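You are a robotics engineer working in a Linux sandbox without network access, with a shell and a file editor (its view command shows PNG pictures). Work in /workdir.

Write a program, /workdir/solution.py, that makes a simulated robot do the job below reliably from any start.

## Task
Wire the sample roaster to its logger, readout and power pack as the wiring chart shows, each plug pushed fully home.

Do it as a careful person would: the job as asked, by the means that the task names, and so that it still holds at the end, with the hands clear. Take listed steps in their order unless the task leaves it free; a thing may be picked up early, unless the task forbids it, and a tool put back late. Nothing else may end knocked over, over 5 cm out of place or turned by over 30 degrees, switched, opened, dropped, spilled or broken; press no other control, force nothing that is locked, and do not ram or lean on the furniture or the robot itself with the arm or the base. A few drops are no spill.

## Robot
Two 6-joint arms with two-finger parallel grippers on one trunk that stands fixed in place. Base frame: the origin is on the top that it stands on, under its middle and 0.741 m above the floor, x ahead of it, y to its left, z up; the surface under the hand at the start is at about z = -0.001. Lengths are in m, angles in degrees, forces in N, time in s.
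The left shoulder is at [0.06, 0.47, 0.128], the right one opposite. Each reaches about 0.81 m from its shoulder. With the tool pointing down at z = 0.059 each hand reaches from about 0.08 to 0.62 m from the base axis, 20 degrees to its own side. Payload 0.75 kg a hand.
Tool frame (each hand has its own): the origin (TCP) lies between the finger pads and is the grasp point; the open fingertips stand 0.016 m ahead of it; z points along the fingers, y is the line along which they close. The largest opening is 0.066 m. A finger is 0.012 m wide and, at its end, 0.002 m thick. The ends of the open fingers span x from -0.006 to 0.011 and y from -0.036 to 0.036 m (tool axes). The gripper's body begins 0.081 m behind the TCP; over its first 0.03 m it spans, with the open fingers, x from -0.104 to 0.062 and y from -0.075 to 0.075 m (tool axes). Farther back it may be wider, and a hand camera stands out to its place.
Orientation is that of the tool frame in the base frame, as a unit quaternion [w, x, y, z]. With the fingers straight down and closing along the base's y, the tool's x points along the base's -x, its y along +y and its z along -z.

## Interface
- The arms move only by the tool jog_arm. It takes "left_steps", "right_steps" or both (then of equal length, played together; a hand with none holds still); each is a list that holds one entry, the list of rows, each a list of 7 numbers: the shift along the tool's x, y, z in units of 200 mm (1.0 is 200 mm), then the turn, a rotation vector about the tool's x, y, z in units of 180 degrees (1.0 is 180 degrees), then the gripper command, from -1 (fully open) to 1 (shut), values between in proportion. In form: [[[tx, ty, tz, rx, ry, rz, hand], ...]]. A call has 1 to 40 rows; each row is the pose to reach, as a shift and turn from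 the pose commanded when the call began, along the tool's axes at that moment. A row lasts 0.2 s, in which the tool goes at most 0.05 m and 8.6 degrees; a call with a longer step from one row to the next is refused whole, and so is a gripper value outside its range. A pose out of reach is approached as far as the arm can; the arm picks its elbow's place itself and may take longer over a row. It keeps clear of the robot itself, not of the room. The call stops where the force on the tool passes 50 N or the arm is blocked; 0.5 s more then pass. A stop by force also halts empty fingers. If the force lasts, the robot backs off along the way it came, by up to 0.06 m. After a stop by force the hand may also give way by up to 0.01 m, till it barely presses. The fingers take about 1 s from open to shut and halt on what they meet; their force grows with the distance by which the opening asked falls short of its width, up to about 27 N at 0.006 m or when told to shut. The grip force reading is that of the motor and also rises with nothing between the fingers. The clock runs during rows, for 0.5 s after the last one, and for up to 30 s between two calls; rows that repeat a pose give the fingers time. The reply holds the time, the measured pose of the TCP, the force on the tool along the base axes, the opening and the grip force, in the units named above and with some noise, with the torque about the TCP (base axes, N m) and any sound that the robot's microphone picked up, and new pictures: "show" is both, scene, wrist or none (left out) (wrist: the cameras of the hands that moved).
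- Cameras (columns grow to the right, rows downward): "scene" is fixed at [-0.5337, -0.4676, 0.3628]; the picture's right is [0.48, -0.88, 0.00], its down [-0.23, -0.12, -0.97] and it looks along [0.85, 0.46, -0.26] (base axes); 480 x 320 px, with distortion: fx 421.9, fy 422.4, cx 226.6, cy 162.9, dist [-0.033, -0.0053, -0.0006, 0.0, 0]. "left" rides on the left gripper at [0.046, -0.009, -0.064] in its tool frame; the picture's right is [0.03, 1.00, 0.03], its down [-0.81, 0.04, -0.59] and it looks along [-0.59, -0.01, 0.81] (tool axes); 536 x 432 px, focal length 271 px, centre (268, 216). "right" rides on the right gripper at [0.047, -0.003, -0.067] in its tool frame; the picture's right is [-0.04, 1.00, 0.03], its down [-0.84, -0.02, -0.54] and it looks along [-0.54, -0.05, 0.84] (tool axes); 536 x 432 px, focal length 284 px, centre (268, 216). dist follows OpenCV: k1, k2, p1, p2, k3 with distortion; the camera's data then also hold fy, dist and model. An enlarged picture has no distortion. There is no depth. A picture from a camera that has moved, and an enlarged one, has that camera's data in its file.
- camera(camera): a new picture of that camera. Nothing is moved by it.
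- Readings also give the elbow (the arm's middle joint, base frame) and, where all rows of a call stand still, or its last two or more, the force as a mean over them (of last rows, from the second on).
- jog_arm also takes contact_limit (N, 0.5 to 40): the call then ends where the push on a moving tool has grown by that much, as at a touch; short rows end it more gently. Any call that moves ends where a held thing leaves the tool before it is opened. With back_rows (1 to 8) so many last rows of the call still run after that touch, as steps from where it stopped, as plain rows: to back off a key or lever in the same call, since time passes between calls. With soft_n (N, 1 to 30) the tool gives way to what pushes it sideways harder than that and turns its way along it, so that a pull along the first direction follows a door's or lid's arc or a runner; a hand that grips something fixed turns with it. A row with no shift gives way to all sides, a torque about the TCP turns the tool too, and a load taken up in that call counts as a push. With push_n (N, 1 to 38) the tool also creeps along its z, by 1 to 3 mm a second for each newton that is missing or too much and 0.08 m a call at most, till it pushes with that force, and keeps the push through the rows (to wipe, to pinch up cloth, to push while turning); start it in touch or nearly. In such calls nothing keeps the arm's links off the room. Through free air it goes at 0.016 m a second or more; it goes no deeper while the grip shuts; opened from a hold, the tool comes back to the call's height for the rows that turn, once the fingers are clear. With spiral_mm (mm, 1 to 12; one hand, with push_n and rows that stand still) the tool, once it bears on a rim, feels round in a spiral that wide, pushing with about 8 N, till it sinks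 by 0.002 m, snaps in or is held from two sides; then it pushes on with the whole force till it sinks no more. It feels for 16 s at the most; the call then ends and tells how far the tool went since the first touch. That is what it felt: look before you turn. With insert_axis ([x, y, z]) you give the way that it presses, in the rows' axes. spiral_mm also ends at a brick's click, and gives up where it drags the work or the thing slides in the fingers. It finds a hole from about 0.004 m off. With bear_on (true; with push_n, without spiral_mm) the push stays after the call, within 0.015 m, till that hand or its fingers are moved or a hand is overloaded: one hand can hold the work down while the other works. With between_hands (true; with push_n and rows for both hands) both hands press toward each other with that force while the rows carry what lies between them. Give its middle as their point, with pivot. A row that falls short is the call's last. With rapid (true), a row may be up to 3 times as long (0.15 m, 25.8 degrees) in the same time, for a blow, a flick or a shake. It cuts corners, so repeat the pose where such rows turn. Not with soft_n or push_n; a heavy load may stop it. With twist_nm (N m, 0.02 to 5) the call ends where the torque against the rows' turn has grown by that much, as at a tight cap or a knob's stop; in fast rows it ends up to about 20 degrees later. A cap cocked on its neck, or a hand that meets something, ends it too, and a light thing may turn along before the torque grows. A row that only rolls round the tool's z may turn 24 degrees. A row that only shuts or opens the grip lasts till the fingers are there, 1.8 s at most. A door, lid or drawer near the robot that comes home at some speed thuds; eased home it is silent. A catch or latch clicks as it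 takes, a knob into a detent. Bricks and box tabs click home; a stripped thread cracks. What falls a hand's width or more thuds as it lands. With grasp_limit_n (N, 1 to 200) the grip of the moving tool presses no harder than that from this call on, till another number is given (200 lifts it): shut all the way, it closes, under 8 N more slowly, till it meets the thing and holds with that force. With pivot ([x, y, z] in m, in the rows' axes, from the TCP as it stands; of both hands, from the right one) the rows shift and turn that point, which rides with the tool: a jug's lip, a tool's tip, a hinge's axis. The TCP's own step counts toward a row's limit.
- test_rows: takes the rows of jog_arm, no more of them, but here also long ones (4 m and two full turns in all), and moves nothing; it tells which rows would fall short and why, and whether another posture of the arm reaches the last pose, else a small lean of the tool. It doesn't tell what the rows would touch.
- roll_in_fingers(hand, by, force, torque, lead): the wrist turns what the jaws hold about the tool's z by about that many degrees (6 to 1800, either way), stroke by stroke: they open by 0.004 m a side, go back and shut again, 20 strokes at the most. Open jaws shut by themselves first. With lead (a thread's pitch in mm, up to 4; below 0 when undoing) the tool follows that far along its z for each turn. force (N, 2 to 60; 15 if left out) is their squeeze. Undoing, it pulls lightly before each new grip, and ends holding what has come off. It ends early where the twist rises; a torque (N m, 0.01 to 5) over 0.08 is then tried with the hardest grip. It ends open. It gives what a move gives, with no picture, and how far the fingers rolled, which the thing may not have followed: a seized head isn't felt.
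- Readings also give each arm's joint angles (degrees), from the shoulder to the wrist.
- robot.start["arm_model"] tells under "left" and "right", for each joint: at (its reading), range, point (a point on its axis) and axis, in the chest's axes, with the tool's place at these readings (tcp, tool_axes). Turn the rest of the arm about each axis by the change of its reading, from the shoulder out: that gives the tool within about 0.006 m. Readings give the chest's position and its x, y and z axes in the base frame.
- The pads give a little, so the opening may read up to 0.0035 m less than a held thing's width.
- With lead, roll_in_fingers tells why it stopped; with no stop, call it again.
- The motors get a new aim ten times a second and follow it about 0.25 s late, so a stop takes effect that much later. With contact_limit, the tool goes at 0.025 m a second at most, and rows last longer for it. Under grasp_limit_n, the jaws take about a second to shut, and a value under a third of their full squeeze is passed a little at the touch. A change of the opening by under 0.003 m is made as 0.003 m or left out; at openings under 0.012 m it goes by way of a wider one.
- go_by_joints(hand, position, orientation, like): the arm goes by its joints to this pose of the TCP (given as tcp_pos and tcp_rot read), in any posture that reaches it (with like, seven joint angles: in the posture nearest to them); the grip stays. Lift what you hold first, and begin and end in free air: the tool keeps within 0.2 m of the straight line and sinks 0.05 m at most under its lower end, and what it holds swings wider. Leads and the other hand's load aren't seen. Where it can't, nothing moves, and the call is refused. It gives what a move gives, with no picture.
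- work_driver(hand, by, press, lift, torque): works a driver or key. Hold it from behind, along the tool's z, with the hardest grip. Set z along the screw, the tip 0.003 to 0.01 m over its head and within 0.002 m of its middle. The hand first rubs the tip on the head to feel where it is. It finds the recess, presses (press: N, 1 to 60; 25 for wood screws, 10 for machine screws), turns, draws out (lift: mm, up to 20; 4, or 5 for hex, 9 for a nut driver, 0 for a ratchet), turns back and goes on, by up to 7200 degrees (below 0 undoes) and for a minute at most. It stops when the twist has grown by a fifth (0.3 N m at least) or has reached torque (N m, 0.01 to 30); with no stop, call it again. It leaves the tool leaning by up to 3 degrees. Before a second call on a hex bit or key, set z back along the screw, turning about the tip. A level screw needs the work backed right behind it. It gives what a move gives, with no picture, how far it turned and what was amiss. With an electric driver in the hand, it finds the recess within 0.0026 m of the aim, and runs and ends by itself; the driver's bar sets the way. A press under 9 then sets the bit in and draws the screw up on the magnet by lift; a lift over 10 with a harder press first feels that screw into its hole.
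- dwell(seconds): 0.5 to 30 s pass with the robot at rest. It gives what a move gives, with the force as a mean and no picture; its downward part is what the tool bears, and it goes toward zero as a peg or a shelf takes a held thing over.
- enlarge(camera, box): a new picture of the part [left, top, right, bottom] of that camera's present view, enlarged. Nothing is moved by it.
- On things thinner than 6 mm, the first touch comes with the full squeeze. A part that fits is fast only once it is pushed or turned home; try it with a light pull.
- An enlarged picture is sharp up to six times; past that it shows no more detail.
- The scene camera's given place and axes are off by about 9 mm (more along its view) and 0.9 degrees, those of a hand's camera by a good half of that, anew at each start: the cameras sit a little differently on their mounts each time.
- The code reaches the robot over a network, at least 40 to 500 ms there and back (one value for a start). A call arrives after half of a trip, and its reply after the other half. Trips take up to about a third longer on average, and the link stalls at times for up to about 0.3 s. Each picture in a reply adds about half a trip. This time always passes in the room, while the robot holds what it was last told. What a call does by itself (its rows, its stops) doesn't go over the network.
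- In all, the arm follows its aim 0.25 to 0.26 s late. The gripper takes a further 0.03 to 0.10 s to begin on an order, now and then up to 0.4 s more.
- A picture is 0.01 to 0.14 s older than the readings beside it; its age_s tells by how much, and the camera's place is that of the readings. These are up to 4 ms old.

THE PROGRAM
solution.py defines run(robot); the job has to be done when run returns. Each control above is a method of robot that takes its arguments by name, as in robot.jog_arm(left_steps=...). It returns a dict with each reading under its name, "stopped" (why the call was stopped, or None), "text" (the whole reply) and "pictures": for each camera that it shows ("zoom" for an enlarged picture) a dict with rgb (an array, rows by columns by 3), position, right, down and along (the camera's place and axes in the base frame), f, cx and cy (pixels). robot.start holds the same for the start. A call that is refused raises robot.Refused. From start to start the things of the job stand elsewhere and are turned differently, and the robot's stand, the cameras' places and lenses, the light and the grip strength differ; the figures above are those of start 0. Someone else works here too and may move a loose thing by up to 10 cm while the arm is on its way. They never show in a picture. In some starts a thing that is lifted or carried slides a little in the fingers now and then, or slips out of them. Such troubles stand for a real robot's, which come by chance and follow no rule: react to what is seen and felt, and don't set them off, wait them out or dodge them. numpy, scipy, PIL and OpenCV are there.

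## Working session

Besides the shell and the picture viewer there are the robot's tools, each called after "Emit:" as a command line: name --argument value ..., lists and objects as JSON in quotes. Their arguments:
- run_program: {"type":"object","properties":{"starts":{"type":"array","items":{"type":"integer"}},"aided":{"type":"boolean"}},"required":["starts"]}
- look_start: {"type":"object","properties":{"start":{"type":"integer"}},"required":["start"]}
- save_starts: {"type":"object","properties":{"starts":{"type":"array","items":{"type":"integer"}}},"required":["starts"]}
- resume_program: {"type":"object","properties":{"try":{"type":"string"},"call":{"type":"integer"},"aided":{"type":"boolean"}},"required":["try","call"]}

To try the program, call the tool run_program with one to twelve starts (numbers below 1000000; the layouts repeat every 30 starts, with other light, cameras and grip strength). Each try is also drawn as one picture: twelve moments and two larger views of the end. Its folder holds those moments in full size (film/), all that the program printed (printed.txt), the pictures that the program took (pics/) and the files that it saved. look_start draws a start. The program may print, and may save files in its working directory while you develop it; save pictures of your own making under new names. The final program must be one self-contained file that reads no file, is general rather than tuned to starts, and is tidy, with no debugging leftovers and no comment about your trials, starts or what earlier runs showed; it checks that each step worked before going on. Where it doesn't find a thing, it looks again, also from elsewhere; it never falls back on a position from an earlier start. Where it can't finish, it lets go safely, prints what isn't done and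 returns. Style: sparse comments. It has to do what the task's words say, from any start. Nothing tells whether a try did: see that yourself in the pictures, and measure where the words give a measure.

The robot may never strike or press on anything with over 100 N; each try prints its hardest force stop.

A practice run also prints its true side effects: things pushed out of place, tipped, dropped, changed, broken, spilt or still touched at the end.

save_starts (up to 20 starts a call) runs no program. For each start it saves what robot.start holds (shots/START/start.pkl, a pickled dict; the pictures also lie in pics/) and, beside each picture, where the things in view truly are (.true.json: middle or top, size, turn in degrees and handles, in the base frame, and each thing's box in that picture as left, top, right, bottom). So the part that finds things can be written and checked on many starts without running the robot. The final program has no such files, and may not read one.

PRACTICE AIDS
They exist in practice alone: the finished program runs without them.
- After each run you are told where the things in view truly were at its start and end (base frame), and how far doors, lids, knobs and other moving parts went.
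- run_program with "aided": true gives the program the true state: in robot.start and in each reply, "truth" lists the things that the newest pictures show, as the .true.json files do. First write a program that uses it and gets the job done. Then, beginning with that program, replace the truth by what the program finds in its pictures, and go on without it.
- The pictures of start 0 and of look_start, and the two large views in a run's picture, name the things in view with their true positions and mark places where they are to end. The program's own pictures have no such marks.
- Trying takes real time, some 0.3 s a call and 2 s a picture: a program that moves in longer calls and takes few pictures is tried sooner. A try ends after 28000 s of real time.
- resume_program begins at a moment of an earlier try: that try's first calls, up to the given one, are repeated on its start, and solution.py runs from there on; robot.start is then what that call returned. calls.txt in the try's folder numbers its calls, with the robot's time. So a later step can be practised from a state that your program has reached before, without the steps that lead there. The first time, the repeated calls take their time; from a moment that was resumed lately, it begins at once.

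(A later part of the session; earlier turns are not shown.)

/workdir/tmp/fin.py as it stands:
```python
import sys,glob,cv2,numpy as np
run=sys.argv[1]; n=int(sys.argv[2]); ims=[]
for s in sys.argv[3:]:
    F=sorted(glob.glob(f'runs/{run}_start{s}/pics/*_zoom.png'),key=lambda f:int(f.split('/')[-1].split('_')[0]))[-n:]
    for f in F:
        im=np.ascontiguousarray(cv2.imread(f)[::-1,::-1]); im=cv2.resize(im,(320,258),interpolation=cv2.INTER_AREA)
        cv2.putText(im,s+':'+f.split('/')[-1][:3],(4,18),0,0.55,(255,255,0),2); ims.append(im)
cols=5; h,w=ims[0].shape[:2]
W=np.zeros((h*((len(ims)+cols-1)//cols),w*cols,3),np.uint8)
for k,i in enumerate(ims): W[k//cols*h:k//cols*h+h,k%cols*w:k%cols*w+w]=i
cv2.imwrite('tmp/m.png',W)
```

View /workdir/tmp/m1.png

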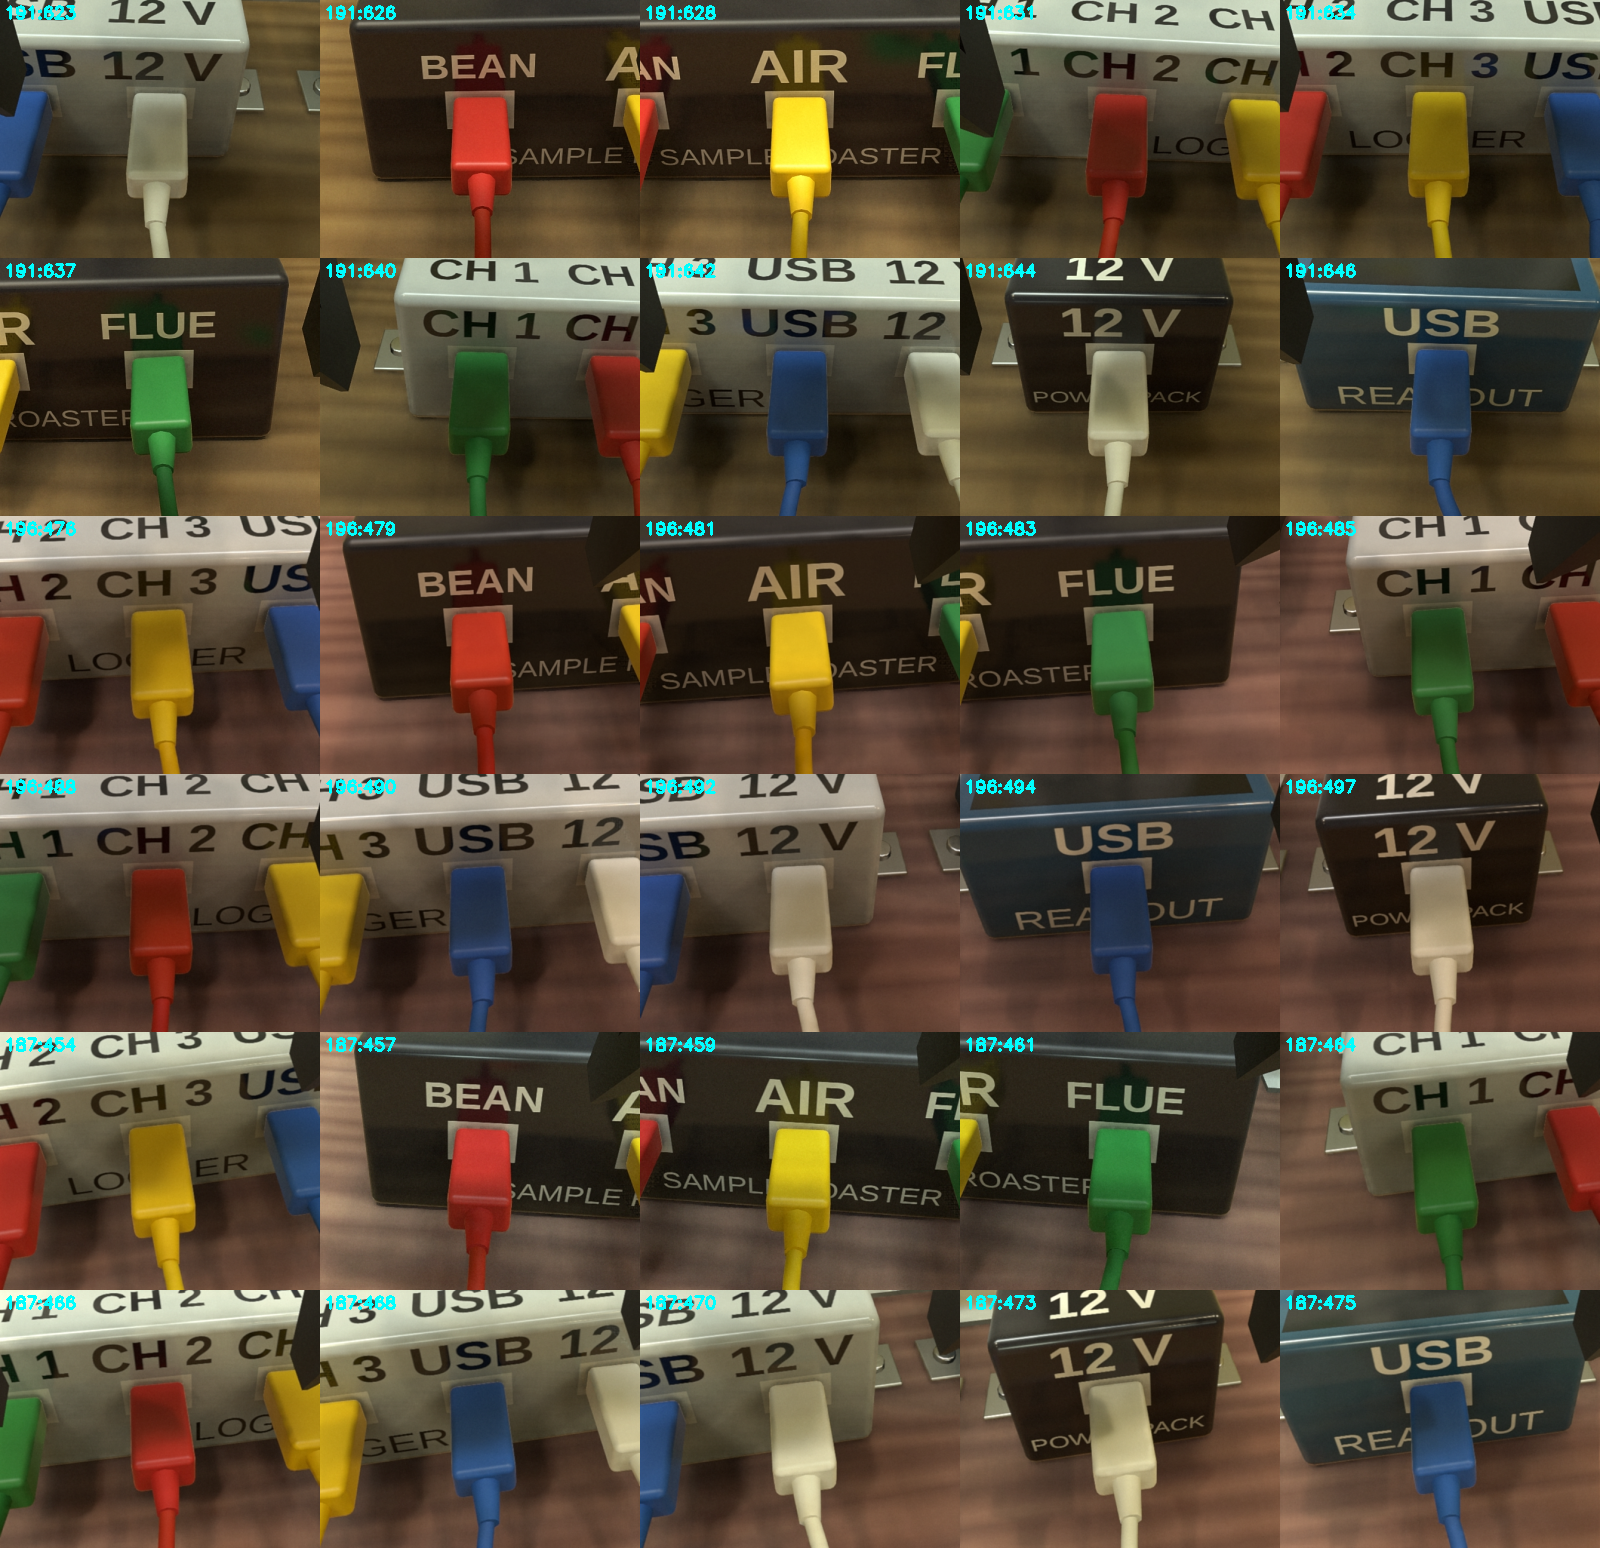

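View /workdir/tmp/m2.png

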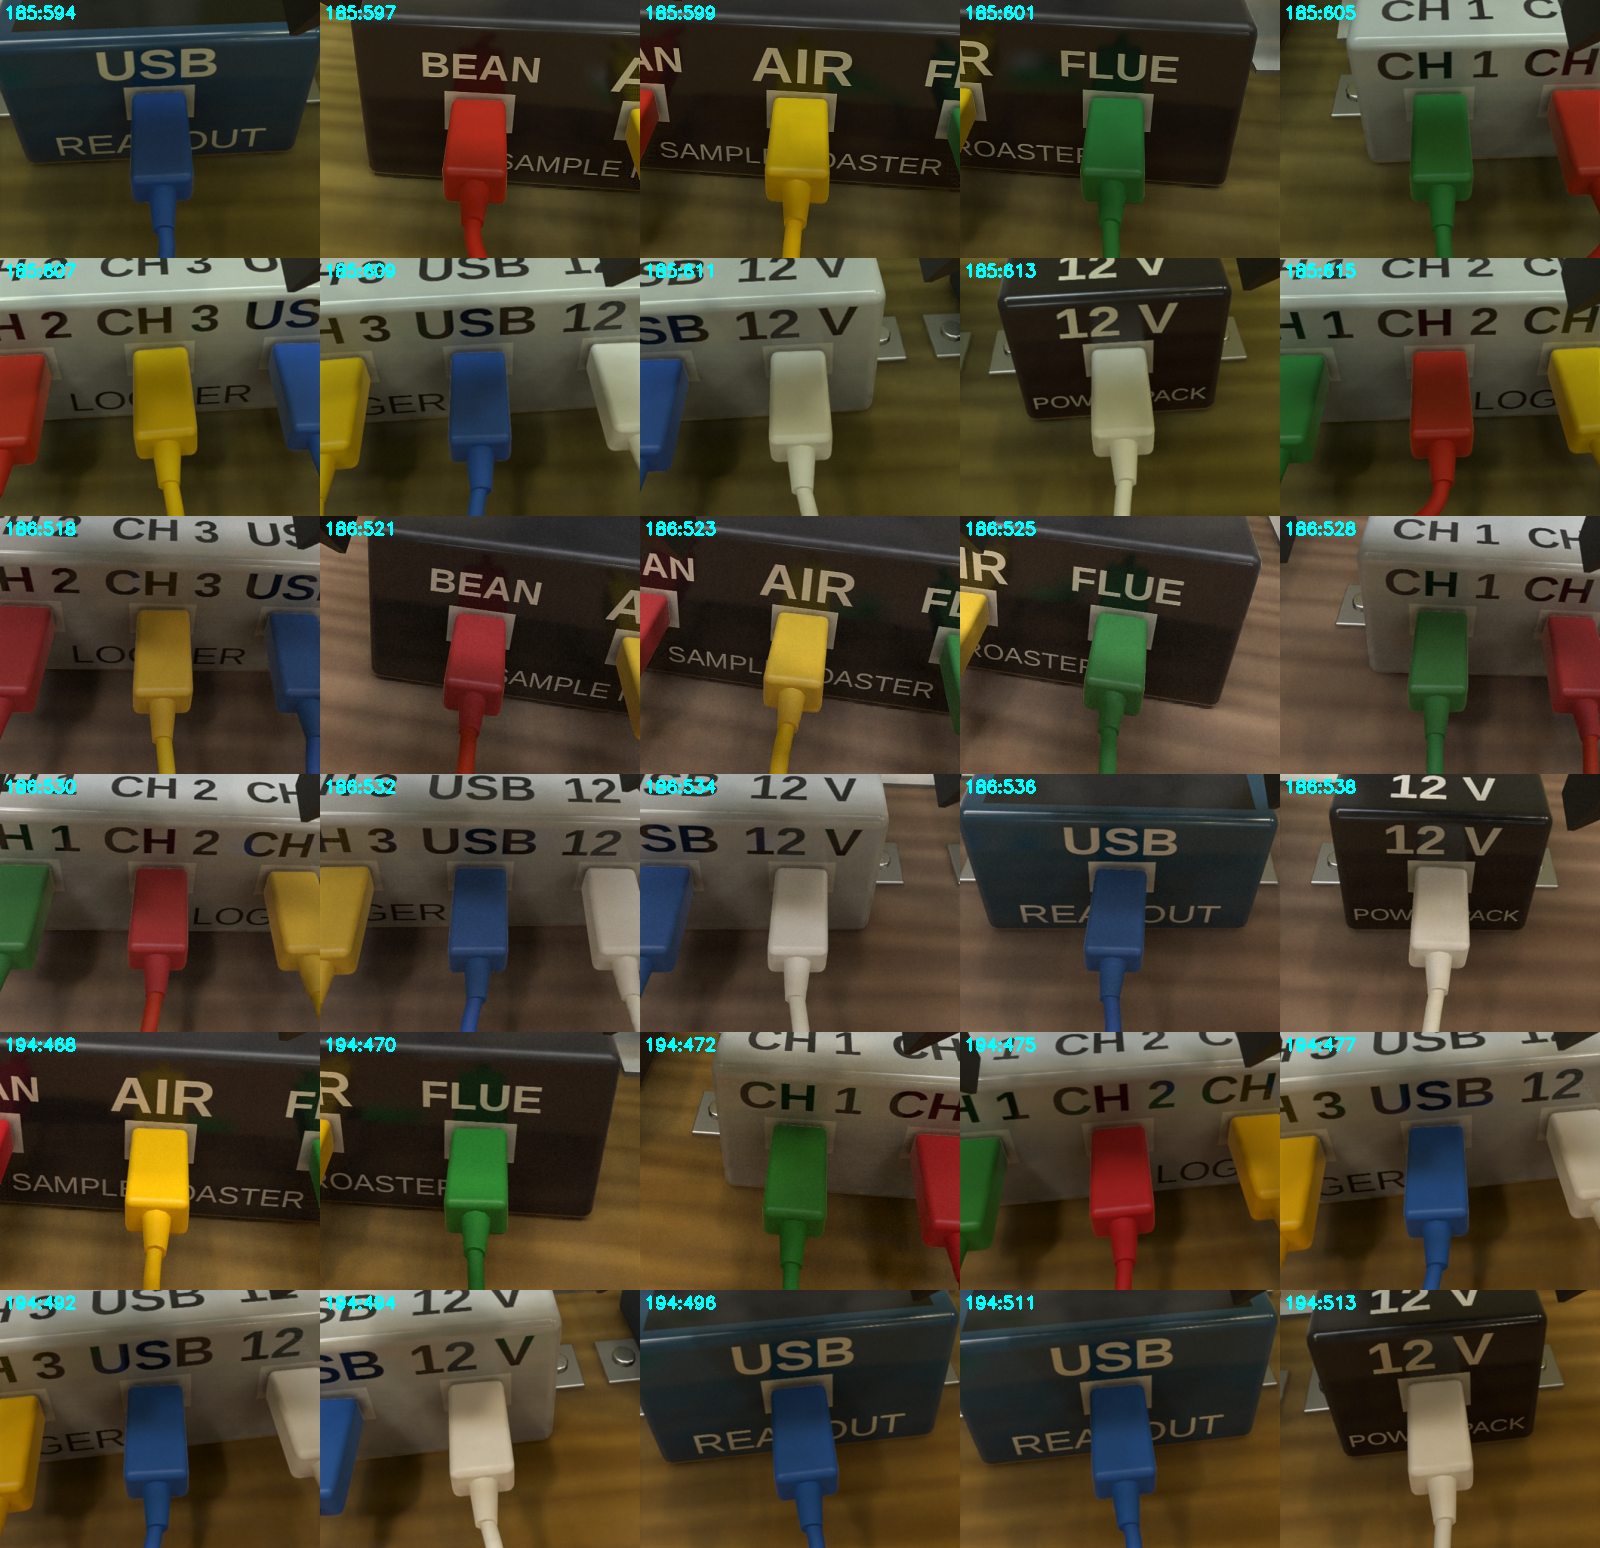

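View /workdir/tmp/m3.png

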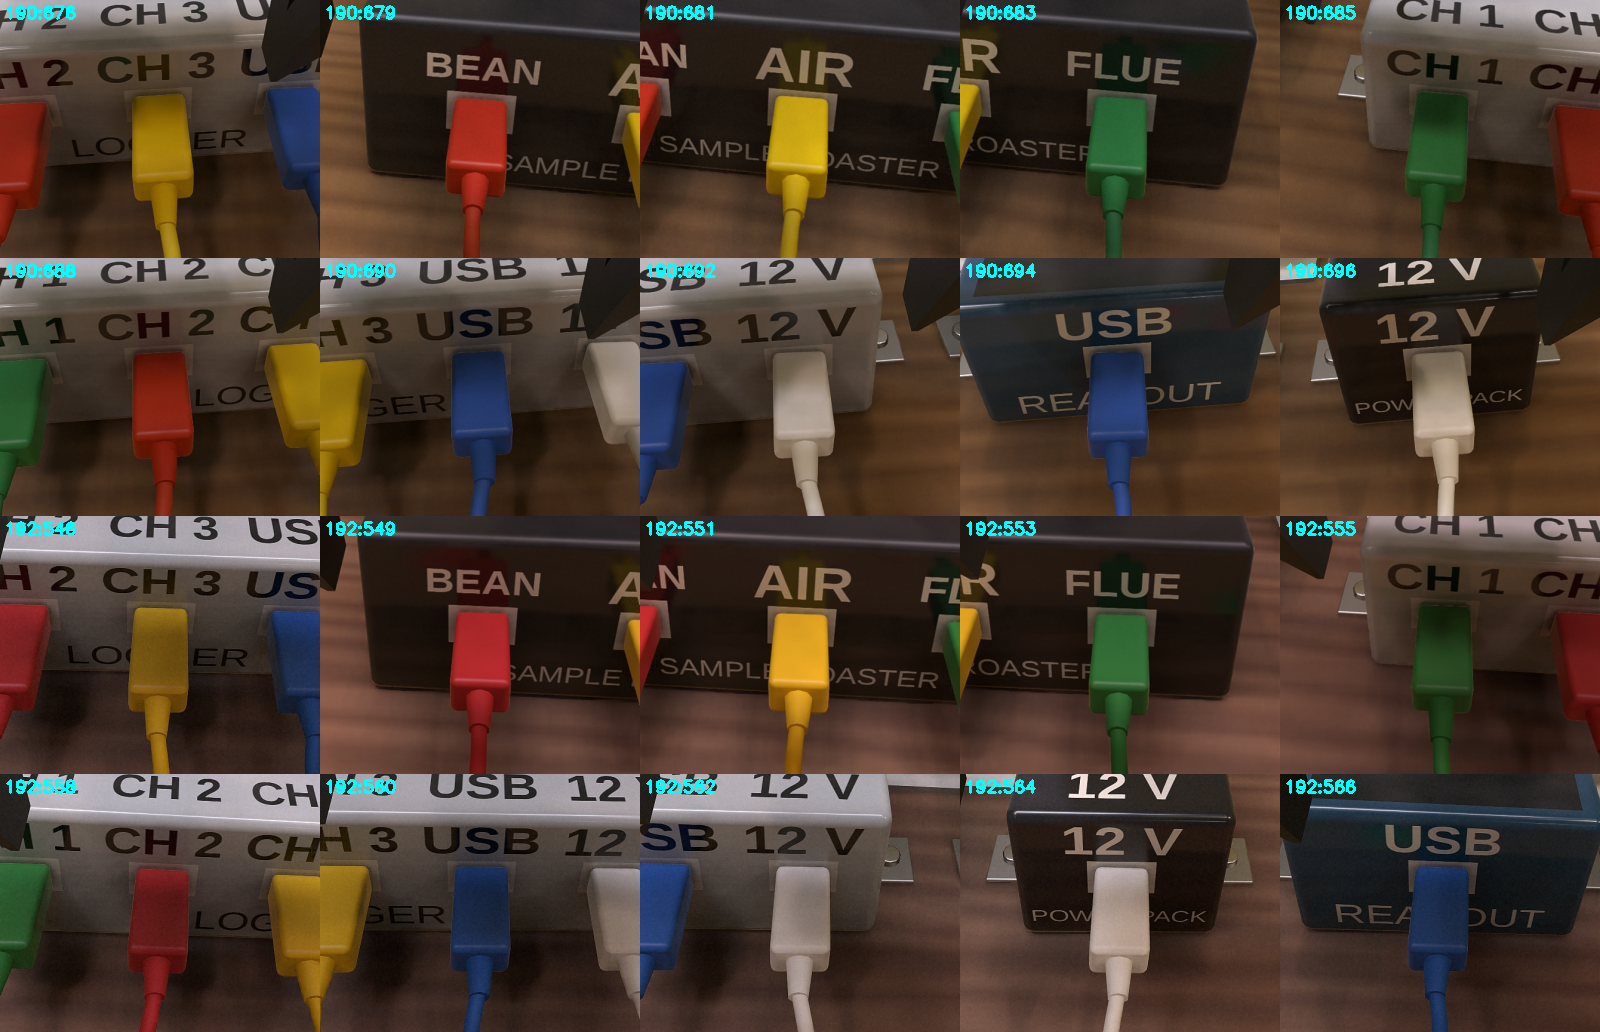

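View /workdir/tmp/m4.png

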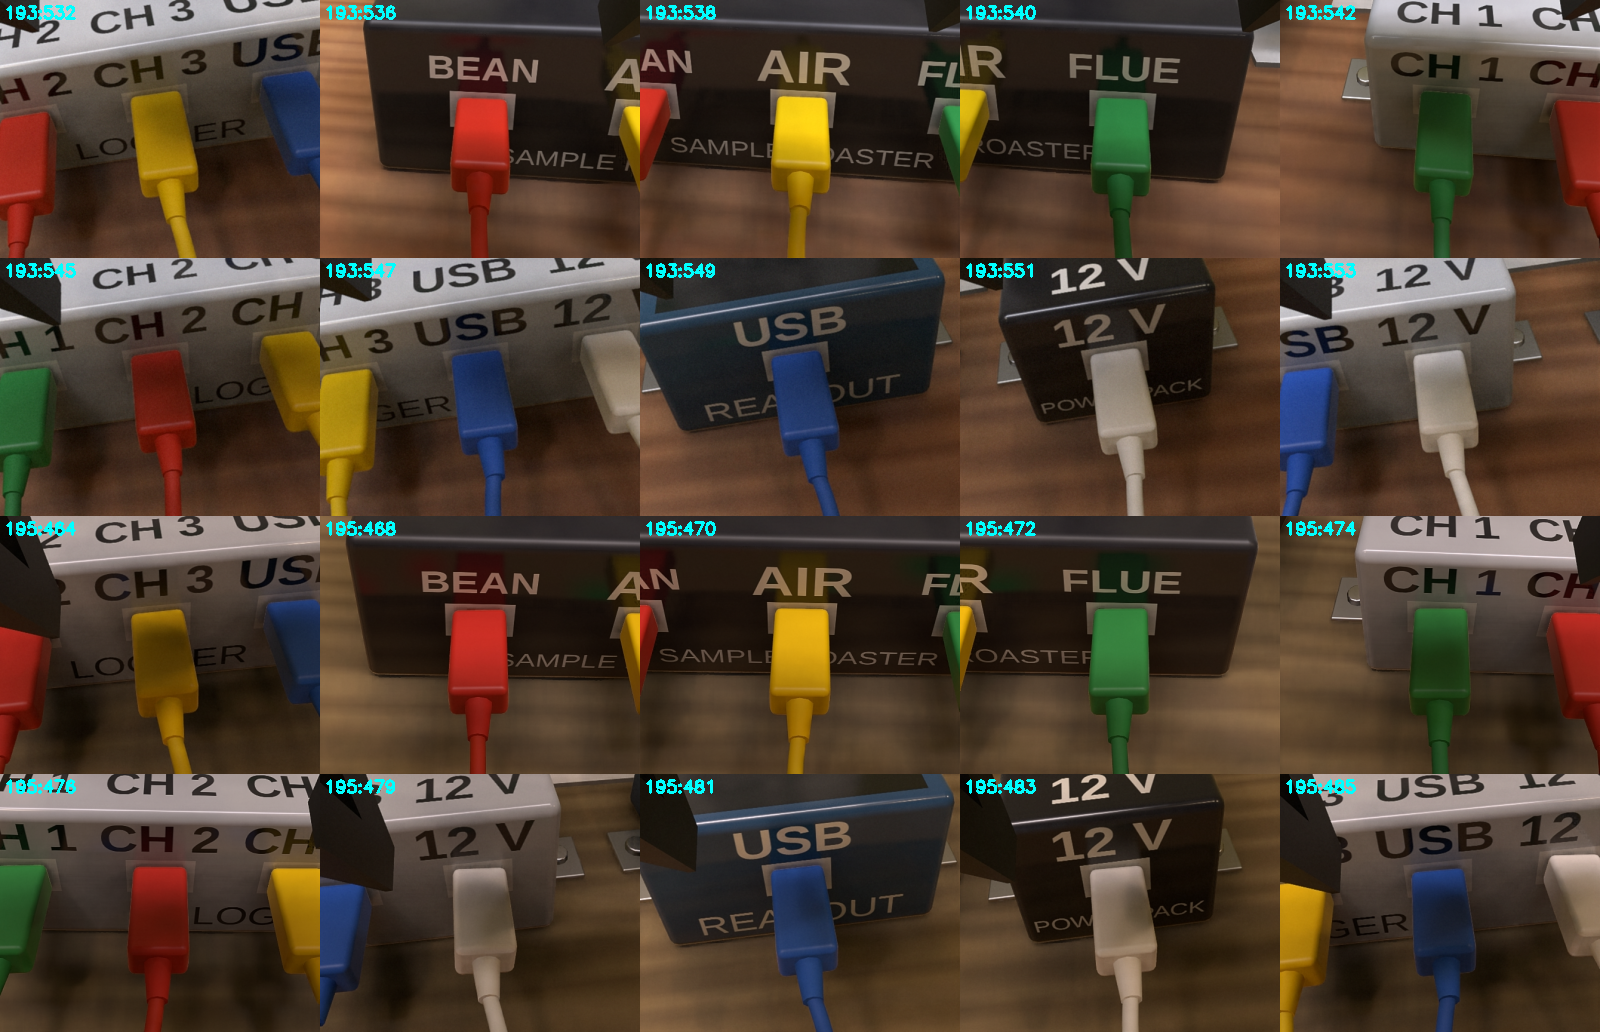

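```bash
cd /workdir; python3 tmp/fin.py 026 15 194; sed -n 520,1000p solution.py
```

```text
def plane_grid(frame, left, right, top, bottom, step):
    y, z = np.meshgrid(np.arange(left, right, -step), np.arange(top, bottom, -step))
    return apply(frame, np.dstack([np.zeros_like(y), y, z]))


def mosaic(views, grid):
    """The plane of a grid as the nearest and squarest views show it, and where any of them does."""
    normal = unit(np.cross(grid[0, 1] - grid[0, 0], grid[1, 0] - grid[0, 0]))
    total, weights = np.zeros(grid.shape), np.zeros(grid.shape[:2])
    for view in views:
        pixels, arrow = view.project(grid), grid - view.place
        free = cv2.erode(view.clear(0.003), disc(2), borderValue=0)
        weight = sample(free, pixels) * (np.abs(arrow @ normal) / norm(arrow) ** 2) ** 8
        total += sample(view.rgb, pixels) * weight[..., None]
        weights += weight
    return (total / np.maximum(weights, 1e-30)[..., None]).astype(np.float32), weights > 0


def colour_classes(rgb):
    """Index into COLOURS for white-balanced colours."""
    hue, saturation, _ = cv2.split(cv2.cvtColor(np.float32(rgb), cv2.COLOR_RGB2HSV))
    return np.where(saturation < 0.3, 4, np.digitize(hue, [22, 75, 180, 290]) % 4)


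def word_image(ink, low, high):
    """The letters between low and high pixels tall, cut out and brought to one size."""
    marks = (ink > np.mean(np.percentile(ink, [30, 97]))).astype(np.uint8)
    boxes = [(x, y, x + w, y + h) for x, y, w, h, area in cv2.connectedComponentsWithStats(marks)[2][1:]
             if low < h < high and area > 0.2 * w * h and w > 0.12 * h and 0 < x and x + w < ink.shape[1]]
    if not boxes:
        return None
    boxes = np.array(boxes)
    top, bottom = np.median(boxes[:, [1, 3]], axis=0).astype(int)
    word = cv2.resize(ink[top:bottom, boxes[:, 0].min():boxes[:, 2].max()], (72, 24), interpolation=cv2.INTER_AREA)
    word = cv2.GaussianBlur(word, (0, 0), 1.2).ravel()
    return unit(word - word.mean())


def mouth_template(kind, step):
    y, z = np.meshgrid(*(np.arange(-n, n + 1) * step for n in (round(0.009 / step), round(0.0062 / step))))
    wide, high = np.array(MOUTHS[kind]) / 2
    outside = np.maximum(np.abs(y) - wide, np.abs(z) - high) if kind == 'usb' else np.hypot(y, z) - wide
    return np.tanh(outside / 0.0005).astype(np.float32)


class Socket:
    """frame: the middle of the mouth, with x going in."""

    STEP = 0.0002
    LABEL_HEIGHT = 0.0173

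    def __init__(self, frame, kind):
        self.frame, self.kind = frame, kind
        self.label = self.word = self.colour = self.plug = self.waits_for = None
        self.filled = self.snapped = self.home = False
        self.gap = self.winding = 0.0
        self.setbacks = self.tows = self.lays = 0

    @property
    def place(self):
        return self.frame[:3, 3]

    def window(self, height, rows, columns):
        z, y = (np.mgrid[:rows, :columns] - np.reshape([rows - 1, columns - 1], (2, 1, 1)) / 2) * -self.STEP
        return apply(self.frame, np.dstack([np.zeros_like(y), y, z + height]))

    def locate(self, view, template, height, least):
        """The socket's place in its plane, judged by a pattern so high above it; None if that is hidden."""
        reach = 25
        pixels = view.project(self.window(height, *np.add(template.shape, 2 * reach)))
        match = cv2.matchTemplate(sample(view.rgb, pixels).mean(2, dtype=np.float32), template, cv2.TM_CCOEFF_NORMED)
        free = cv2.matchTemplate(np.float32(sample(view.clear(0.0005), pixels)), np.ones_like(template), cv2.TM_CCORR)
        if match.max() < least or free.flat[match.argmax()] < 0.72 * template.size:
            return None
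        z, y = reach - np.array(ndimage.center_of_mass(np.maximum(match - match.max() + 0.05, 0)))
        return apply(self.frame, [0, y * self.STEP, z * self.STEP])

    def sight(self, view):
        return self.locate(view, mouth_template(self.kind, self.STEP), 0, 0.8)

    def sight_by_label(self, view):
        return self.locate(view, self.label[4:-4, 20:-20], self.LABEL_HEIGHT, 0.6)


def find_sockets(views, fronts):
    step = 0.0005
    grid = plane_grid(fronts, 0.6, -0.6, 0.065, 0.0, step)
    grey = mosaic(views, grid)[0].mean(2)
    hits = []
    for kind in MOUTHS:
        template = mouth_template(kind, step)
        match = cv2.matchTemplate(grey, template, cv2.TM_CCOEFF_NORMED)
        for row, column in np.argwhere((match > 0.75) & (match == ndimage.maximum_filter(match, 21))):
            hits.append((match[row, column], kind, grid[row + len(template) // 2, column + template.shape[1] // 2]))
    sockets = []
    for _, kind, place in sorted(hits, key=lambda hit: -hit[0]):
        if any(norm(place - other.place) < 0.025 for other in sockets):
            continue
        socket = Socket(pose(fronts[:3, :3], place), kind)
        sights = [(view.place, socket.sight(view)) for view in views if norm(view.place - place) < 0.3]
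        sights = np.array([sight for sight in sights if sight[1] is not None])
        if len(sights) >= 2:
            socket.frame[:3, 3] = meet(sights[:, 0], unit(sights[:, 1] - sights[:, 0]))
            label, seen = mosaic(views, socket.window(Socket.LABEL_HEIGHT, 83, 220))
            label = socket.label = label.mean(2)
            ground = np.median(np.r_[label[:, :6], label[:, -6:]])
            socket.word = word_image(label if label.mean() > ground else -label, 33, 81)
            if seen.mean() > 0.97 and socket.word is not None:
                sockets.append(socket)
    level = np.median([socket.place[2] for socket in sockets] or [0])
    return sorted((socket for socket in sockets if abs(socket.place[2] - level) < 0.005),
                  key=lambda socket: -socket.place @ fronts[:3, 1])


def read_chart(views, chart):
    """One (colour, left word, right word) for each line of the chart."""
    step = 0.0005
    grid = plane_grid(chart, 0.28, -0.28, 0.22, -0.18, step)
    sheet = np.zeros(grid.shape, np.float32)
    best = np.zeros(grid.shape[:2])
    for view in views:
        part, seen = mosaic([view], grid)
        paper = cv2.morphologyEx(cv2.blur(part, (5, 5))[::4, ::4], cv2.MORPH_CLOSE, disc(9))
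        paper, arrow = cv2.resize(paper, part.shape[1::-1]), grid - view.place
        merit = cv2.erode(seen.astype(np.uint8), disc(5)) * np.abs(arrow @ chart[:3, 0]) / norm(arrow) ** 2
        sheet[merit > best] = (part / np.maximum(paper, 1))[merit > best]
        best = np.maximum(best, merit)
    # A line is drawn as two blocks of the lead's colour with a bar between them.
    marked = ((sheet.min(2) < 0.82) & (best > 0)).astype(np.uint8)
    bars = cv2.morphologyEx(marked, cv2.MORPH_OPEN, np.ones((7, 61), np.uint8))
    bars |= cv2.morphologyEx(marked, cv2.MORPH_OPEN, np.ones((21, 21), np.uint8))
    _, labels, boxes, _ = cv2.connectedComponentsWithStats(bars)
    lines = []
    for number, (x, y, w, h, _) in enumerate(boxes):
        if 0.09 < w * step < 0.2 and 0.01 < h * step < 0.025 and x > 0.9 * w:
            colour = COLOURS[colour_classes(np.median(sheet[labels == number], axis=0)[None, None])[0, 0]]
            ink = 1 - sheet[max(y - h // 2, 0):y + h + h // 2].mean(2)
            words = [word_image(ink[:, a:b], 0.9 * h, 1.9 * h)
                     for a, b in ((x - int(0.85 * w), x - 8), (x + w + 8, x + int(1.85 * w)))]
            if all(word is not None for word in words):
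                lines.append((colour, *words))
    return lines


def assign(lines, sockets):
    """Gives each socket its lead's colour by matching the chart's words with the sockets' labels."""
    if sorted(line[0] for line in lines) != sorted(COLOURS):
        raise Trouble('the wiring chart could not be read')
    if len(sockets) < 2 * len(lines):
        raise Trouble('not all of the sockets were found')
    likeness = np.array([[word @ socket.word for socket in sockets] for line in lines for word in line[1:]])
    words, chosen = linear_sum_assignment(-likeness)
    ends = [sockets[k] for k in chosen]
    if likeness[words, chosen].min() < 0.6 or any(a.kind != b.kind for a, b in zip(ends[::2], ends[1::2])):
        raise Trouble('the chart and the labels do not match')
    for k, socket in enumerate(ends):
        socket.colour = lines[k // 2][0]
    return [socket for socket in sockets if socket in ends]


# ---------------------------------------------------------------- plugs and leads

# A plug's frame lies in the middle of its body, with x toward the tip.
BODY = np.array([0.01416, 0.008, 0.00616])
ROUNDING = 0.0016
PIN_LENGTH = {'jack': 0.013, 'barrel': 0.009, 'usb': 0.009}
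CORNERS = np.array(list(itertools.product((-1, 1), repeat=3)), float)
RELIEF = np.array([[-0.014, 0.0035], [-0.024, 0.0025]])


def outline(view, frame, scale):
    """Points on the plug's skeleton (its frame) that make up its silhouette, their radii and outward normals."""
    corners = CORNERS * (BODY - ROUNDING)
    pixels = view.project(apply(frame, corners * scale))
    hull = cv2.convexHull(pixels.astype(np.float32), returnPoints=False).ravel()
    per_metre = scale * view.f / ((frame[:3, 3] - view.place) @ view.pose[:3, 2])
    root, end = view.project(apply(frame, np.outer(RELIEF[:, 0], [scale, 0, 0])))
    back = unit(end - root)
    across = np.array([-back[1], back[0]])
    result = []
    for a, b in zip(hull, np.roll(hull, -1)):
        along = unit(pixels[b] - pixels[a])
        normal = np.array([along[1], -along[0]])
        normal *= np.sign(normal @ (pixels[a] - pixels.mean(0)))
        for part in np.linspace(0.02, 0.98, 2 + int(norm(pixels[b] - pixels[a]) / per_metre / 0.0009)):
            off = pixels[a] + part * (pixels[b] - pixels[a]) + normal * ROUNDING * per_metre - root
            if abs(off @ across) > 0.0043 * per_metre or off @ back < -0.002 * per_metre:
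                result.append((*(corners[a] + part * (corners[b] - corners[a])), ROUNDING, *normal))
    for part, side in itertools.product(np.linspace(0.1, 0.95, 8), (1, -1)):
        x, radius = RELIEF[0] + part * (RELIEF[1] - RELIEF[0])
        place = root + part * (end - root) + side * across * radius * per_metre
        if cv2.pointPolygonTest(pixels[hull].astype(np.float32), tuple(place), True) < -0.002 * per_metre:
            result.append((x, 0, 0, radius, *(side * across)))
    result = np.array(result)
    return result[:, :3], result[:, 3], result[:, 4:], per_metre


def outline_pixels(view, frame, scale, points, radii, normals):
    places = apply(frame, points * scale)
    depths = (places - view.place) @ view.pose[:3, 2]
    return view.project(places) + normals * (radii * scale * view.f / depths)[:, None]


def plug_likeness(view, frame, scale, free):
    """For each pixel, how much more its colour is found within the expected silhouette than round it."""
    *edge, per_metre = outline(view, frame, scale)
    body = np.zeros(free.shape, np.uint8)
    cv2.fillConvexPoly(body, cv2.convexHull(outline_pixels(view, frame, scale, *edge).astype(np.int32)), 1)
    depth = (cv2.distanceTransform(body, cv2.DIST_L2, 3) - cv2.distanceTransform(1 - body, cv2.DIST_L2, 3)) / per_metre
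    red, green, blue = cv2.split(np.log(cv2.GaussianBlur(view.rgb, (0, 0), 0.7) + np.float32(12)))
    bins = [np.clip(value, 0, 47).astype(int) for value in
            (24 + (red - green) * 13, 24 + (blue - green) * 10, (np.maximum(green, np.maximum(red, blue)) - 2.6) * 15)]
    inside, outside = np.zeros((2, 48, 48, 48))
    for counts, region in ((inside, (depth > 0.0008) & (free > 0)), (outside, (depth < -0.001) & (depth > -0.012))):
        np.add.at(counts, tuple(value[region] for value in bins), 1 / max(region.sum(), 1))
    inside, outside = ndimage.gaussian_filter(inside, (1, 1, 1.8)), ndimage.gaussian_filter(outside, 0.6)
    return (inside / (inside + outside + 2e-6))[tuple(bins)].astype(np.float32)


def find_edges(view, likeness, free, frame, scale, reach):
    """Where the silhouette truly runs, within reach of where the frame puts it."""
    points, radii, normals, per_metre = outline(view, frame, scale)
    pixels = outline_pixels(view, frame, scale, points, radii, normals)
    step = 0.0001
    across = np.arange(-reach - 0.0012, reach + 0.00125, step) * per_metre
    grid = pixels[:, None] + normals[:, None] * across[:, None]
    strips = [grid + normals[:, None, ::-1] * [1, -1] * shift * per_metre for shift in np.linspace(-4e-4, 4e-4, 5)]
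    colour, like = (np.mean([sample(image, strip) for strip in strips], axis=0) for image in (view.rgb, likeness))
    contrast = norm(ndimage.gaussian_filter1d(colour, max(1.2, 0.8 / per_metre / step), axis=1, order=1))
    like = ndimage.uniform_filter1d(like, 9, axis=1)
    fall = np.maximum(np.roll(like, 6, 1) - np.roll(like, -6, 1), 0)
    shading = ndimage.grey_opening(contrast, (1, 21))
    score = ((contrast - 0.8 * shading) / (contrast.max(1, keepdims=True) + 0.5) * (fall + 0.1))[:, 12:-12]
    best, each = score.argmax(1), np.arange(len(points))
    peak = np.maximum(score - 0.7 * score.max(1, keepdims=True), 1e-9)
    peak *= np.abs(np.arange(score.shape[1]) - best[:, None]) < 4
    found = pixels + normals * (peak @ across[12:-12] / peak.sum(1))[:, None]
    visible = sample(free, (pixels - normals * 0.0012 * per_metre)[None])[0] > 0
    # An edge with one strong hue on both sides lies between two faces of the plug.
    within, beyond = (np.diff(np.log(colour[each, best + 12 + shift] + 12)) for shift in (-8, 10))
    inner = (norm(within) > 0.6) & (norm(beyond) > 0.85 * norm(within)) & ((unit(within) * unit(beyond)).sum(1) > 0.97)
    strength = score[each, best] * np.where(inner, 0.1, 1)
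    return points[visible], radii[visible], normals[visible], found[visible], strength[visible], per_metre


def fit_outline(views, frame, variant, scale, spread, reach):
    frees = [view.clear(0) for view in views]

    def model(values):
        change = values * spread
        return frame @ pose(turn(change[3:]), change[:3]) @ variant

    def misses(values):
        trial = model(values)
        return np.concatenate([((outline_pixels(view, trial, scale, *edge[:3]) - edge[3]) * edge[2]).sum(1) / edge[5]
                               for view, edge in zip(views, edges)])

    values = np.zeros(6)
    for count, part in enumerate((1, 1, 0.6, 0.4, 0.2, 0.1)):
        if min(apply(inverse(view.pose), model(values)[:3, 3])[2] for view in views) < 0.045:
            return frame, 0.0
        if count % 2 == 0:
            likes = [plug_likeness(view, model(values), scale, free) for view, free in zip(views, frees)]
        within = max(reach * part, 0.0008)
        edges = [find_edges(*each, model(values), scale, within) for each in zip(views, likes, frees)]
        strength = np.concatenate([edge[4] for edge in edges])
        if len(strength) < 15:
            return frame, 0.0
        miss, change = misses(values), np.zeros(6)
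        slope = np.array([(misses(values + 1e-3 * axis) - miss) / 1e-3 for axis in np.eye(6)]).T
        for tolerance in within * np.array([1, 0.6, 0.4, 0.3, 0.3, 0.3]):
            weight = np.minimum(strength, 0.5) / (1 + ((miss + slope @ change) / tolerance) ** 2) / (0.4 * within) ** 2
            change = -np.linalg.solve(slope.T * weight @ slope + np.eye(6), slope.T @ (weight * miss) + values)
        values = values + change
    return model(values), float(np.mean((np.abs(misses(values)) < 0.0004) & (strength > 0.12)))


def fit_plug(views, frame, scale, spread, variants, reach=0.005, doubt=lambda fitted: 0):
    """Fits the plug's silhouette. Returns its frame and the share of the silhouette that fits.

    spread: how far shift and turn may be off. variants: other shifts and turns to begin from.
    doubt: how much more of the silhouette an unlikely frame has to fit.
    """
    best, merit = None, -np.inf
    for variant in [np.zeros(6), *variants]:
        fitted, share = fit_outline(views, frame, pose(turn(variant[3:]), variant[:3]), scale, np.array(spread), reach)
        if share - doubt(fitted) > merit + 0.06:
            best, merit = (fitted, share), share - doubt(fitted)
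        if merit > 0.88:
            break
    return best


def either_way(**amounts):
    """Variants for fit_plug that differ from its frame in one respect each."""
    axes = dict(zip(('x', 'y', 'z', 'roll', 'pitch', 'yaw'), np.eye(6)))
    return [sign * amount * axes[name] for name, amount in amounts.items() for sign in (1, -1)]


class Top:
    """The bench as one view shows it, from above: a millimetre a cell, rows along x and columns along y."""

    def __init__(self, view, level, white, fronts):
        self.view, self.level = view, level
        self.corner = np.r_[np.round(view.place[:2] - 0.3, 3), level]
        self.places = self.corner + np.dstack([*np.mgrid[:600, :600], np.zeros((600, 600))]) / 1000
        pixels, arrow = view.project(self.places), self.places - view.place
        free = cv2.erode(view.clear(), disc(2), borderValue=0)
        in_view = np.uint8((sample(free, pixels) > 0) & (-arrow[..., 2] > 0.55 * norm(arrow)))
        self.room = cv2.distanceTransform(np.pad(in_view, 1), cv2.DIST_L2, 3)[1:-1, 1:-1] / 1000
        self.bench = (apply(inverse(fronts), self.places)[..., 0] < -0.002) & (norm(self.places[..., :2]) > MAST_FOOT)
        self.seen = (in_view > 0) & self.bench
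        rgb = sample(cv2.GaussianBlur(view.rgb, (0, 0), 0.6), pixels) * self.seen[..., None].astype(np.float32)
        fill = cv2.blur(rgb, (61, 61)) / (cv2.blur(np.float32(self.seen), (61, 61)) + 1e-4)[..., None]
        ground = cv2.medianBlur(np.where(self.seen[..., None], rgb, fill).astype(np.uint8), 55)
        red, green, blue = cv2.split(np.log((rgb + 15) / (ground + np.float32(15))))
        hue, saturation, value = cv2.split(cv2.cvtColor(np.float32(rgb / white), cv2.COLOR_RGB2HSV))
        glare = (rgb[..., :2].min(2) > 240) & (green > 0.1)
        self.leads = dict(zip(COLOURS, self.seen & (value > 35) & np.array([
            ((hue < 18) | (hue > 335)) & (saturation > 0.37) & (red - green > 0.23),
            (hue > 30) & (hue < 74) & ((saturation > 0.45) | (saturation > 0.3) & (green - blue > 0.15))
            & (green + 0.4 * np.maximum(green - blue - 0.3, 0) > 0.22) | glare & (blue < 0.33) & (rgb[..., 2] < 200),
            (hue > 85) & (hue < 175) & (saturation > 0.26) & (green - red > 0.25),
            (hue > 195) & (hue < 260) & (saturation > 0.36) & (blue - red > 0.4),
            (saturation < 0.3) & ((green > 0.22) | glare) & (blue > 0.33)])))

    def shows(self, places, margin):
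        cells = np.clip(np.round((places - self.corner)[..., :2] * 1000).astype(int), 0, 599)
        return self.room[cells[..., 0], cells[..., 1]] > margin

    def plugs(self, colour):
        """Rough frames of the plugs of this colour, each with how well its shape agrees."""
        mask = self.leads[colour].astype(np.uint8)
        others = np.any([self.leads[other] for other in COLOURS if other != colour], axis=0).astype(np.uint8)
        mask |= cv2.morphologyEx(mask, cv2.MORPH_CLOSE, disc(4)) & cv2.dilate(others, disc(1))
        thick = cv2.morphologyEx(cv2.morphologyEx(mask, cv2.MORPH_CLOSE, disc(1)), cv2.MORPH_OPEN, disc(4))
        bulky = cv2.dilate(cv2.erode(mask, disc(14)), disc(18))
        signed = np.pad(np.float32(2.0 * mask - 1) * self.seen, 50)
        found = []
        for column, row in cv2.connectedComponentsWithStats(thick)[3][1:].astype(int):
            middle, trials = self.places[row, column], []
            for yaw in range(0, 360, 8):
                frame, shape = level_pose(middle, yaw), np.zeros((81, 81), np.uint8)
                for part in (CORNERS * (BODY - 0.0005), CORNERS * [0.008, 0.0018, 0.001] - [0.021, 0, 0]):
                    cells = (self.view.onto(self.view.project(apply(frame, part)), middle, UP) - middle) * 1000 + 40
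                    cv2.fillConvexPoly(shape, cv2.convexHull(np.round(cells[:, 1::-1]).astype(np.int32)), 1)
                template = np.float32(1.5 * shape - 0.5 * cv2.dilate(shape, disc(4)))
                match = cv2.matchTemplate(signed[row:row + 101, column:column + 101], template, cv2.TM_CCORR)
                shift = np.array(np.unravel_index(match.argmax(), match.shape)) - 10
                trials.append((match.max() / np.abs(template).sum(), yaw, *shift))
            score, yaw, x, y = max(trials)
            if score > 0.45 and not bulky[row, column]:
                found.append((score, level_pose(middle + [x / 1000, y / 1000, 0], yaw)))
        return found


def paper_colour(views, chart):
    """The colour that white has in these views."""
    sheet, seen = mosaic(views, plane_grid(chart, 0.1, -0.1, 0.07, -0.07, 0.002))
    colours = sheet[seen & (sheet.max(2) < 252)]
    if len(colours) < 100:
        return np.ones(3)
    colours = colours[colours.min(1) >= np.median(colours.min(1))]
    return np.median(colours / colours.mean(1, keepdims=True), axis=0)


# ---------------------------------------------------------------- the workplace

# Tool poses (place, yaw, lean, spin) well above the bench that turn every joint, for the calibration.
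FIRST_LOOKS = {
    'right': [(0.25, -0.20, 0.24, 0, 35, 0), (0.27, -0.05, 0.20, -20, 20, 0), (0.30, -0.05, 0.14, -25, 55, -30),
              (0.29, -0.20, 0.20, -15, 65, -80), (0.24, -0.20, 0.12, 15, 50, 0), (0.28, -0.29, 0.15, 25, 35, 20)],
    'left': [(0.26, 0.12, 0.24, -20, 35, 0), (0.25, 0.02, 0.22, -10, 20, 0), (0.30, 0.06, 0.15, -5, 60, 70),
             (0.22, 0.08, 0.12, -30, 55, 0), (0.28, 0.18, 0.13, -20, 45, 0), (0.29, 0.21, 0.20, -50, 40, -30)]}
BENCH_LOOKS = [(0.25, 0.08), (0.13, 0.1), (0.16, 0.28), (0.33, 0.24)]
SOCKET_HEIGHT, SOCKET_PITCH = 0.0322, 0.0418
# Rail, bracket, camera and wrist, as boxes in the tool's frame.
HAND = np.array([[[-25, -75, -95], [25, 75, -72]], [[-104, -23, -135], [0, 23, -95]],
                 [[25, -24, -110], [64, 24, -58]], [[-35, -40, -230], [35, 40, -95]]]) / 1000


def wireframe(corners):
    return np.concatenate([np.linspace(a, b, 12) for a, b in itertools.combinations(corners, 2)])


class Workplace:
    """The fixed things, and how the hands get about between them."""

    def __init__(self, arms, fronts, chart, sockets, white):
        self.arms, self.fronts, self.chart, self.sockets, self.white = arms, fronts, chart, sockets, white
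        self.ahead, self.yaw = fronts[:3, 0], heading(fronts[:3, 0])
        self.row = apply(inverse(fronts), [socket.place for socket in sockets])
        self.scale = np.sort(-np.diff(self.row[:, 1]))[:4].mean() / SOCKET_PITCH
        self.level = np.median(self.row[:, 2]) - SOCKET_HEIGHT * self.scale
        self.finger = np.concatenate([wireframe(part) for part in FINGER])
        self.body = [wireframe(box.mean(0) + CORNERS * (box[1] - box[0]) / 2) for box in HAND]
        self.busy = None

    def local(self, points):
        """Places as depth behind the instruments' fronts, distance to the left and height above the bench."""
        x, y, z = apply(inverse(self.fronts), points).T
        return np.array([x - np.interp(y, self.row[::-1, 1], self.row[::-1, 0]), y, z - self.level]).T

    def clearance(self, arm, q, opening):
        """How near the hand comes to instruments, chart, seated plugs, the arms' bases and the mast."""
        tool, _, joints = arm.chain(q + arm.offset)
        finger = self.finger + [0, opening / 2, 0]
        points = apply(tool, np.concatenate([finger, finger * [1, -1, 1], *self.body]))
        local, roaster = self.local(points), self.row[:3, 1].mean()
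        boxes = [([0, self.row[-1, 1] - 0.042, -1], [1, self.row[0, 1] + 0.042, 0.066]),
                 ([0.036, roaster - 0.07, 0], [1, roaster + 0.07, 0.3])]
        boxes += [([-0.04, y - 0.009, 0.024], [0, y + 0.009, 0.039])
                  for socket, y in zip(self.sockets, self.row[:, 1]) if socket.filled]
        gaps = [norm(np.maximum(np.maximum(low - local, local - high), 0)).min() for low, high in boxes]
        bases = (points, 0.108, 0.13), (points, 0.085, 0.22), (apply(tool, self.body[1]), 0.125, 0.24)
        for other, (part, radius, top) in itertools.product(self.arms, bases):
            gaps.append(np.maximum(norm((part - other.points[0])[:, :2]) - radius, part[:, 2] - top).min())
        for (x, y, z), radius in ((points.T, MAST_FOOT), (np.linspace(joints[2], joints[4], 20).T, 0.095)):
            gaps.append(np.hypot(x + 0.3 * np.maximum(z - 0.08, 0), y).min() - radius)
        return min(*gaps, -apply(inverse(self.chart), points)[:, 0].max() - 0.01)

    def admits(self, arm, tool, opening, margin, reserve=4):
        q = arm.solve(tool, reserve)
        return q is not None and self.clearance(arm, q, opening) > margin

    def raised(self, arm, tool, height, back):
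        """The pose brought at least that high and that far from the fronts, and into reach."""
        x, _, z = self.local(tool[:3, 3])
        tool = shifted(tool, max(height - z, 0) * UP - max(back + x, 0) * self.ahead)
        out = unit((tool[:3, 3] - arm.points[0]) * [1, 1, 0])
        for length, way in itertools.product(np.arange(0, 0.11, 0.01), (out, -out, unit(out + UP), UP)):
            if self.admits(arm, shifted(tool, length * way), arm.width, 0.012, 2):
                return shifted(tool, length * way)
        return tool

    def take_way(self, arm, ways, opening, step):
        """Goes along the first of the lists of poses that keeps clear of everything."""
        best, widest = None, 0.0
        ends = [arm.tool(), ways[0][-1]]
        for way in ways:
            if all(arm.solve(tool) is not None for tool in way):
                gap = min([self.clearance(arm, q, opening) for q in arm.plan(way, 0.02)
                           if min(np.abs(arm.tool(q) - end).max() for end in ends) > 0.03] + [0.012])
                if gap > widest:
                    best, widest = way, gap
                if gap >= 0.012:
                    break
        if best is None:
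            raise Trouble(f'the {arm.name} hand has no clear way')
        arm.go(*best, step=step)

    def travel(self, arm, goal, opening):
        """Takes the empty hand to a pose, over the leads, once the other arm is out of the way."""
        if self.busy not in (None, arm):
            self.retire()
        self.busy, start = arm, arm.tool()
        ways = [[self.raised(arm, start, height, -1), self.raised(arm, start, height, back),
                 self.raised(arm, goal, height, back), self.raised(arm, goal, height, -1), goal]
                for height, back in ((0.1, -1), (0.1, 0.1), (0.14, 0.17))]
        widest, arm.opening = max(arm.opening, opening), opening
        self.take_way(arm, ways, widest, 0.035)

    def face(self, place, arm, dips, distances, aside=0):
        """Brings a camera to look at a place, this arm's if it can. Returns the arm, or None."""
        for arm in sorted(self.arms, key=lambda other: other is not arm):
            for dip, distance, turned in itertools.product(dips, distances, (aside, -25, 25, -55, -90)):
                tool = watch_pose(arm, place, self.yaw + turned * arm.side, dip, distance, 16)
                if self.admits(arm, tool, WIDE, 0.015) and (dip > 60 or abs(turned) < 30):
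                    self.travel(arm, tool, WIDE)
                    return arm
        return None

    def retire(self):
        if self.busy:
            self.travel(self.busy, parked(self.busy), WIDE)
            self.busy = None


def parked(arm):
    return tool_pose((0.24, arm.side * 0.42, 0.2), -arm.side * 15, -5)
```

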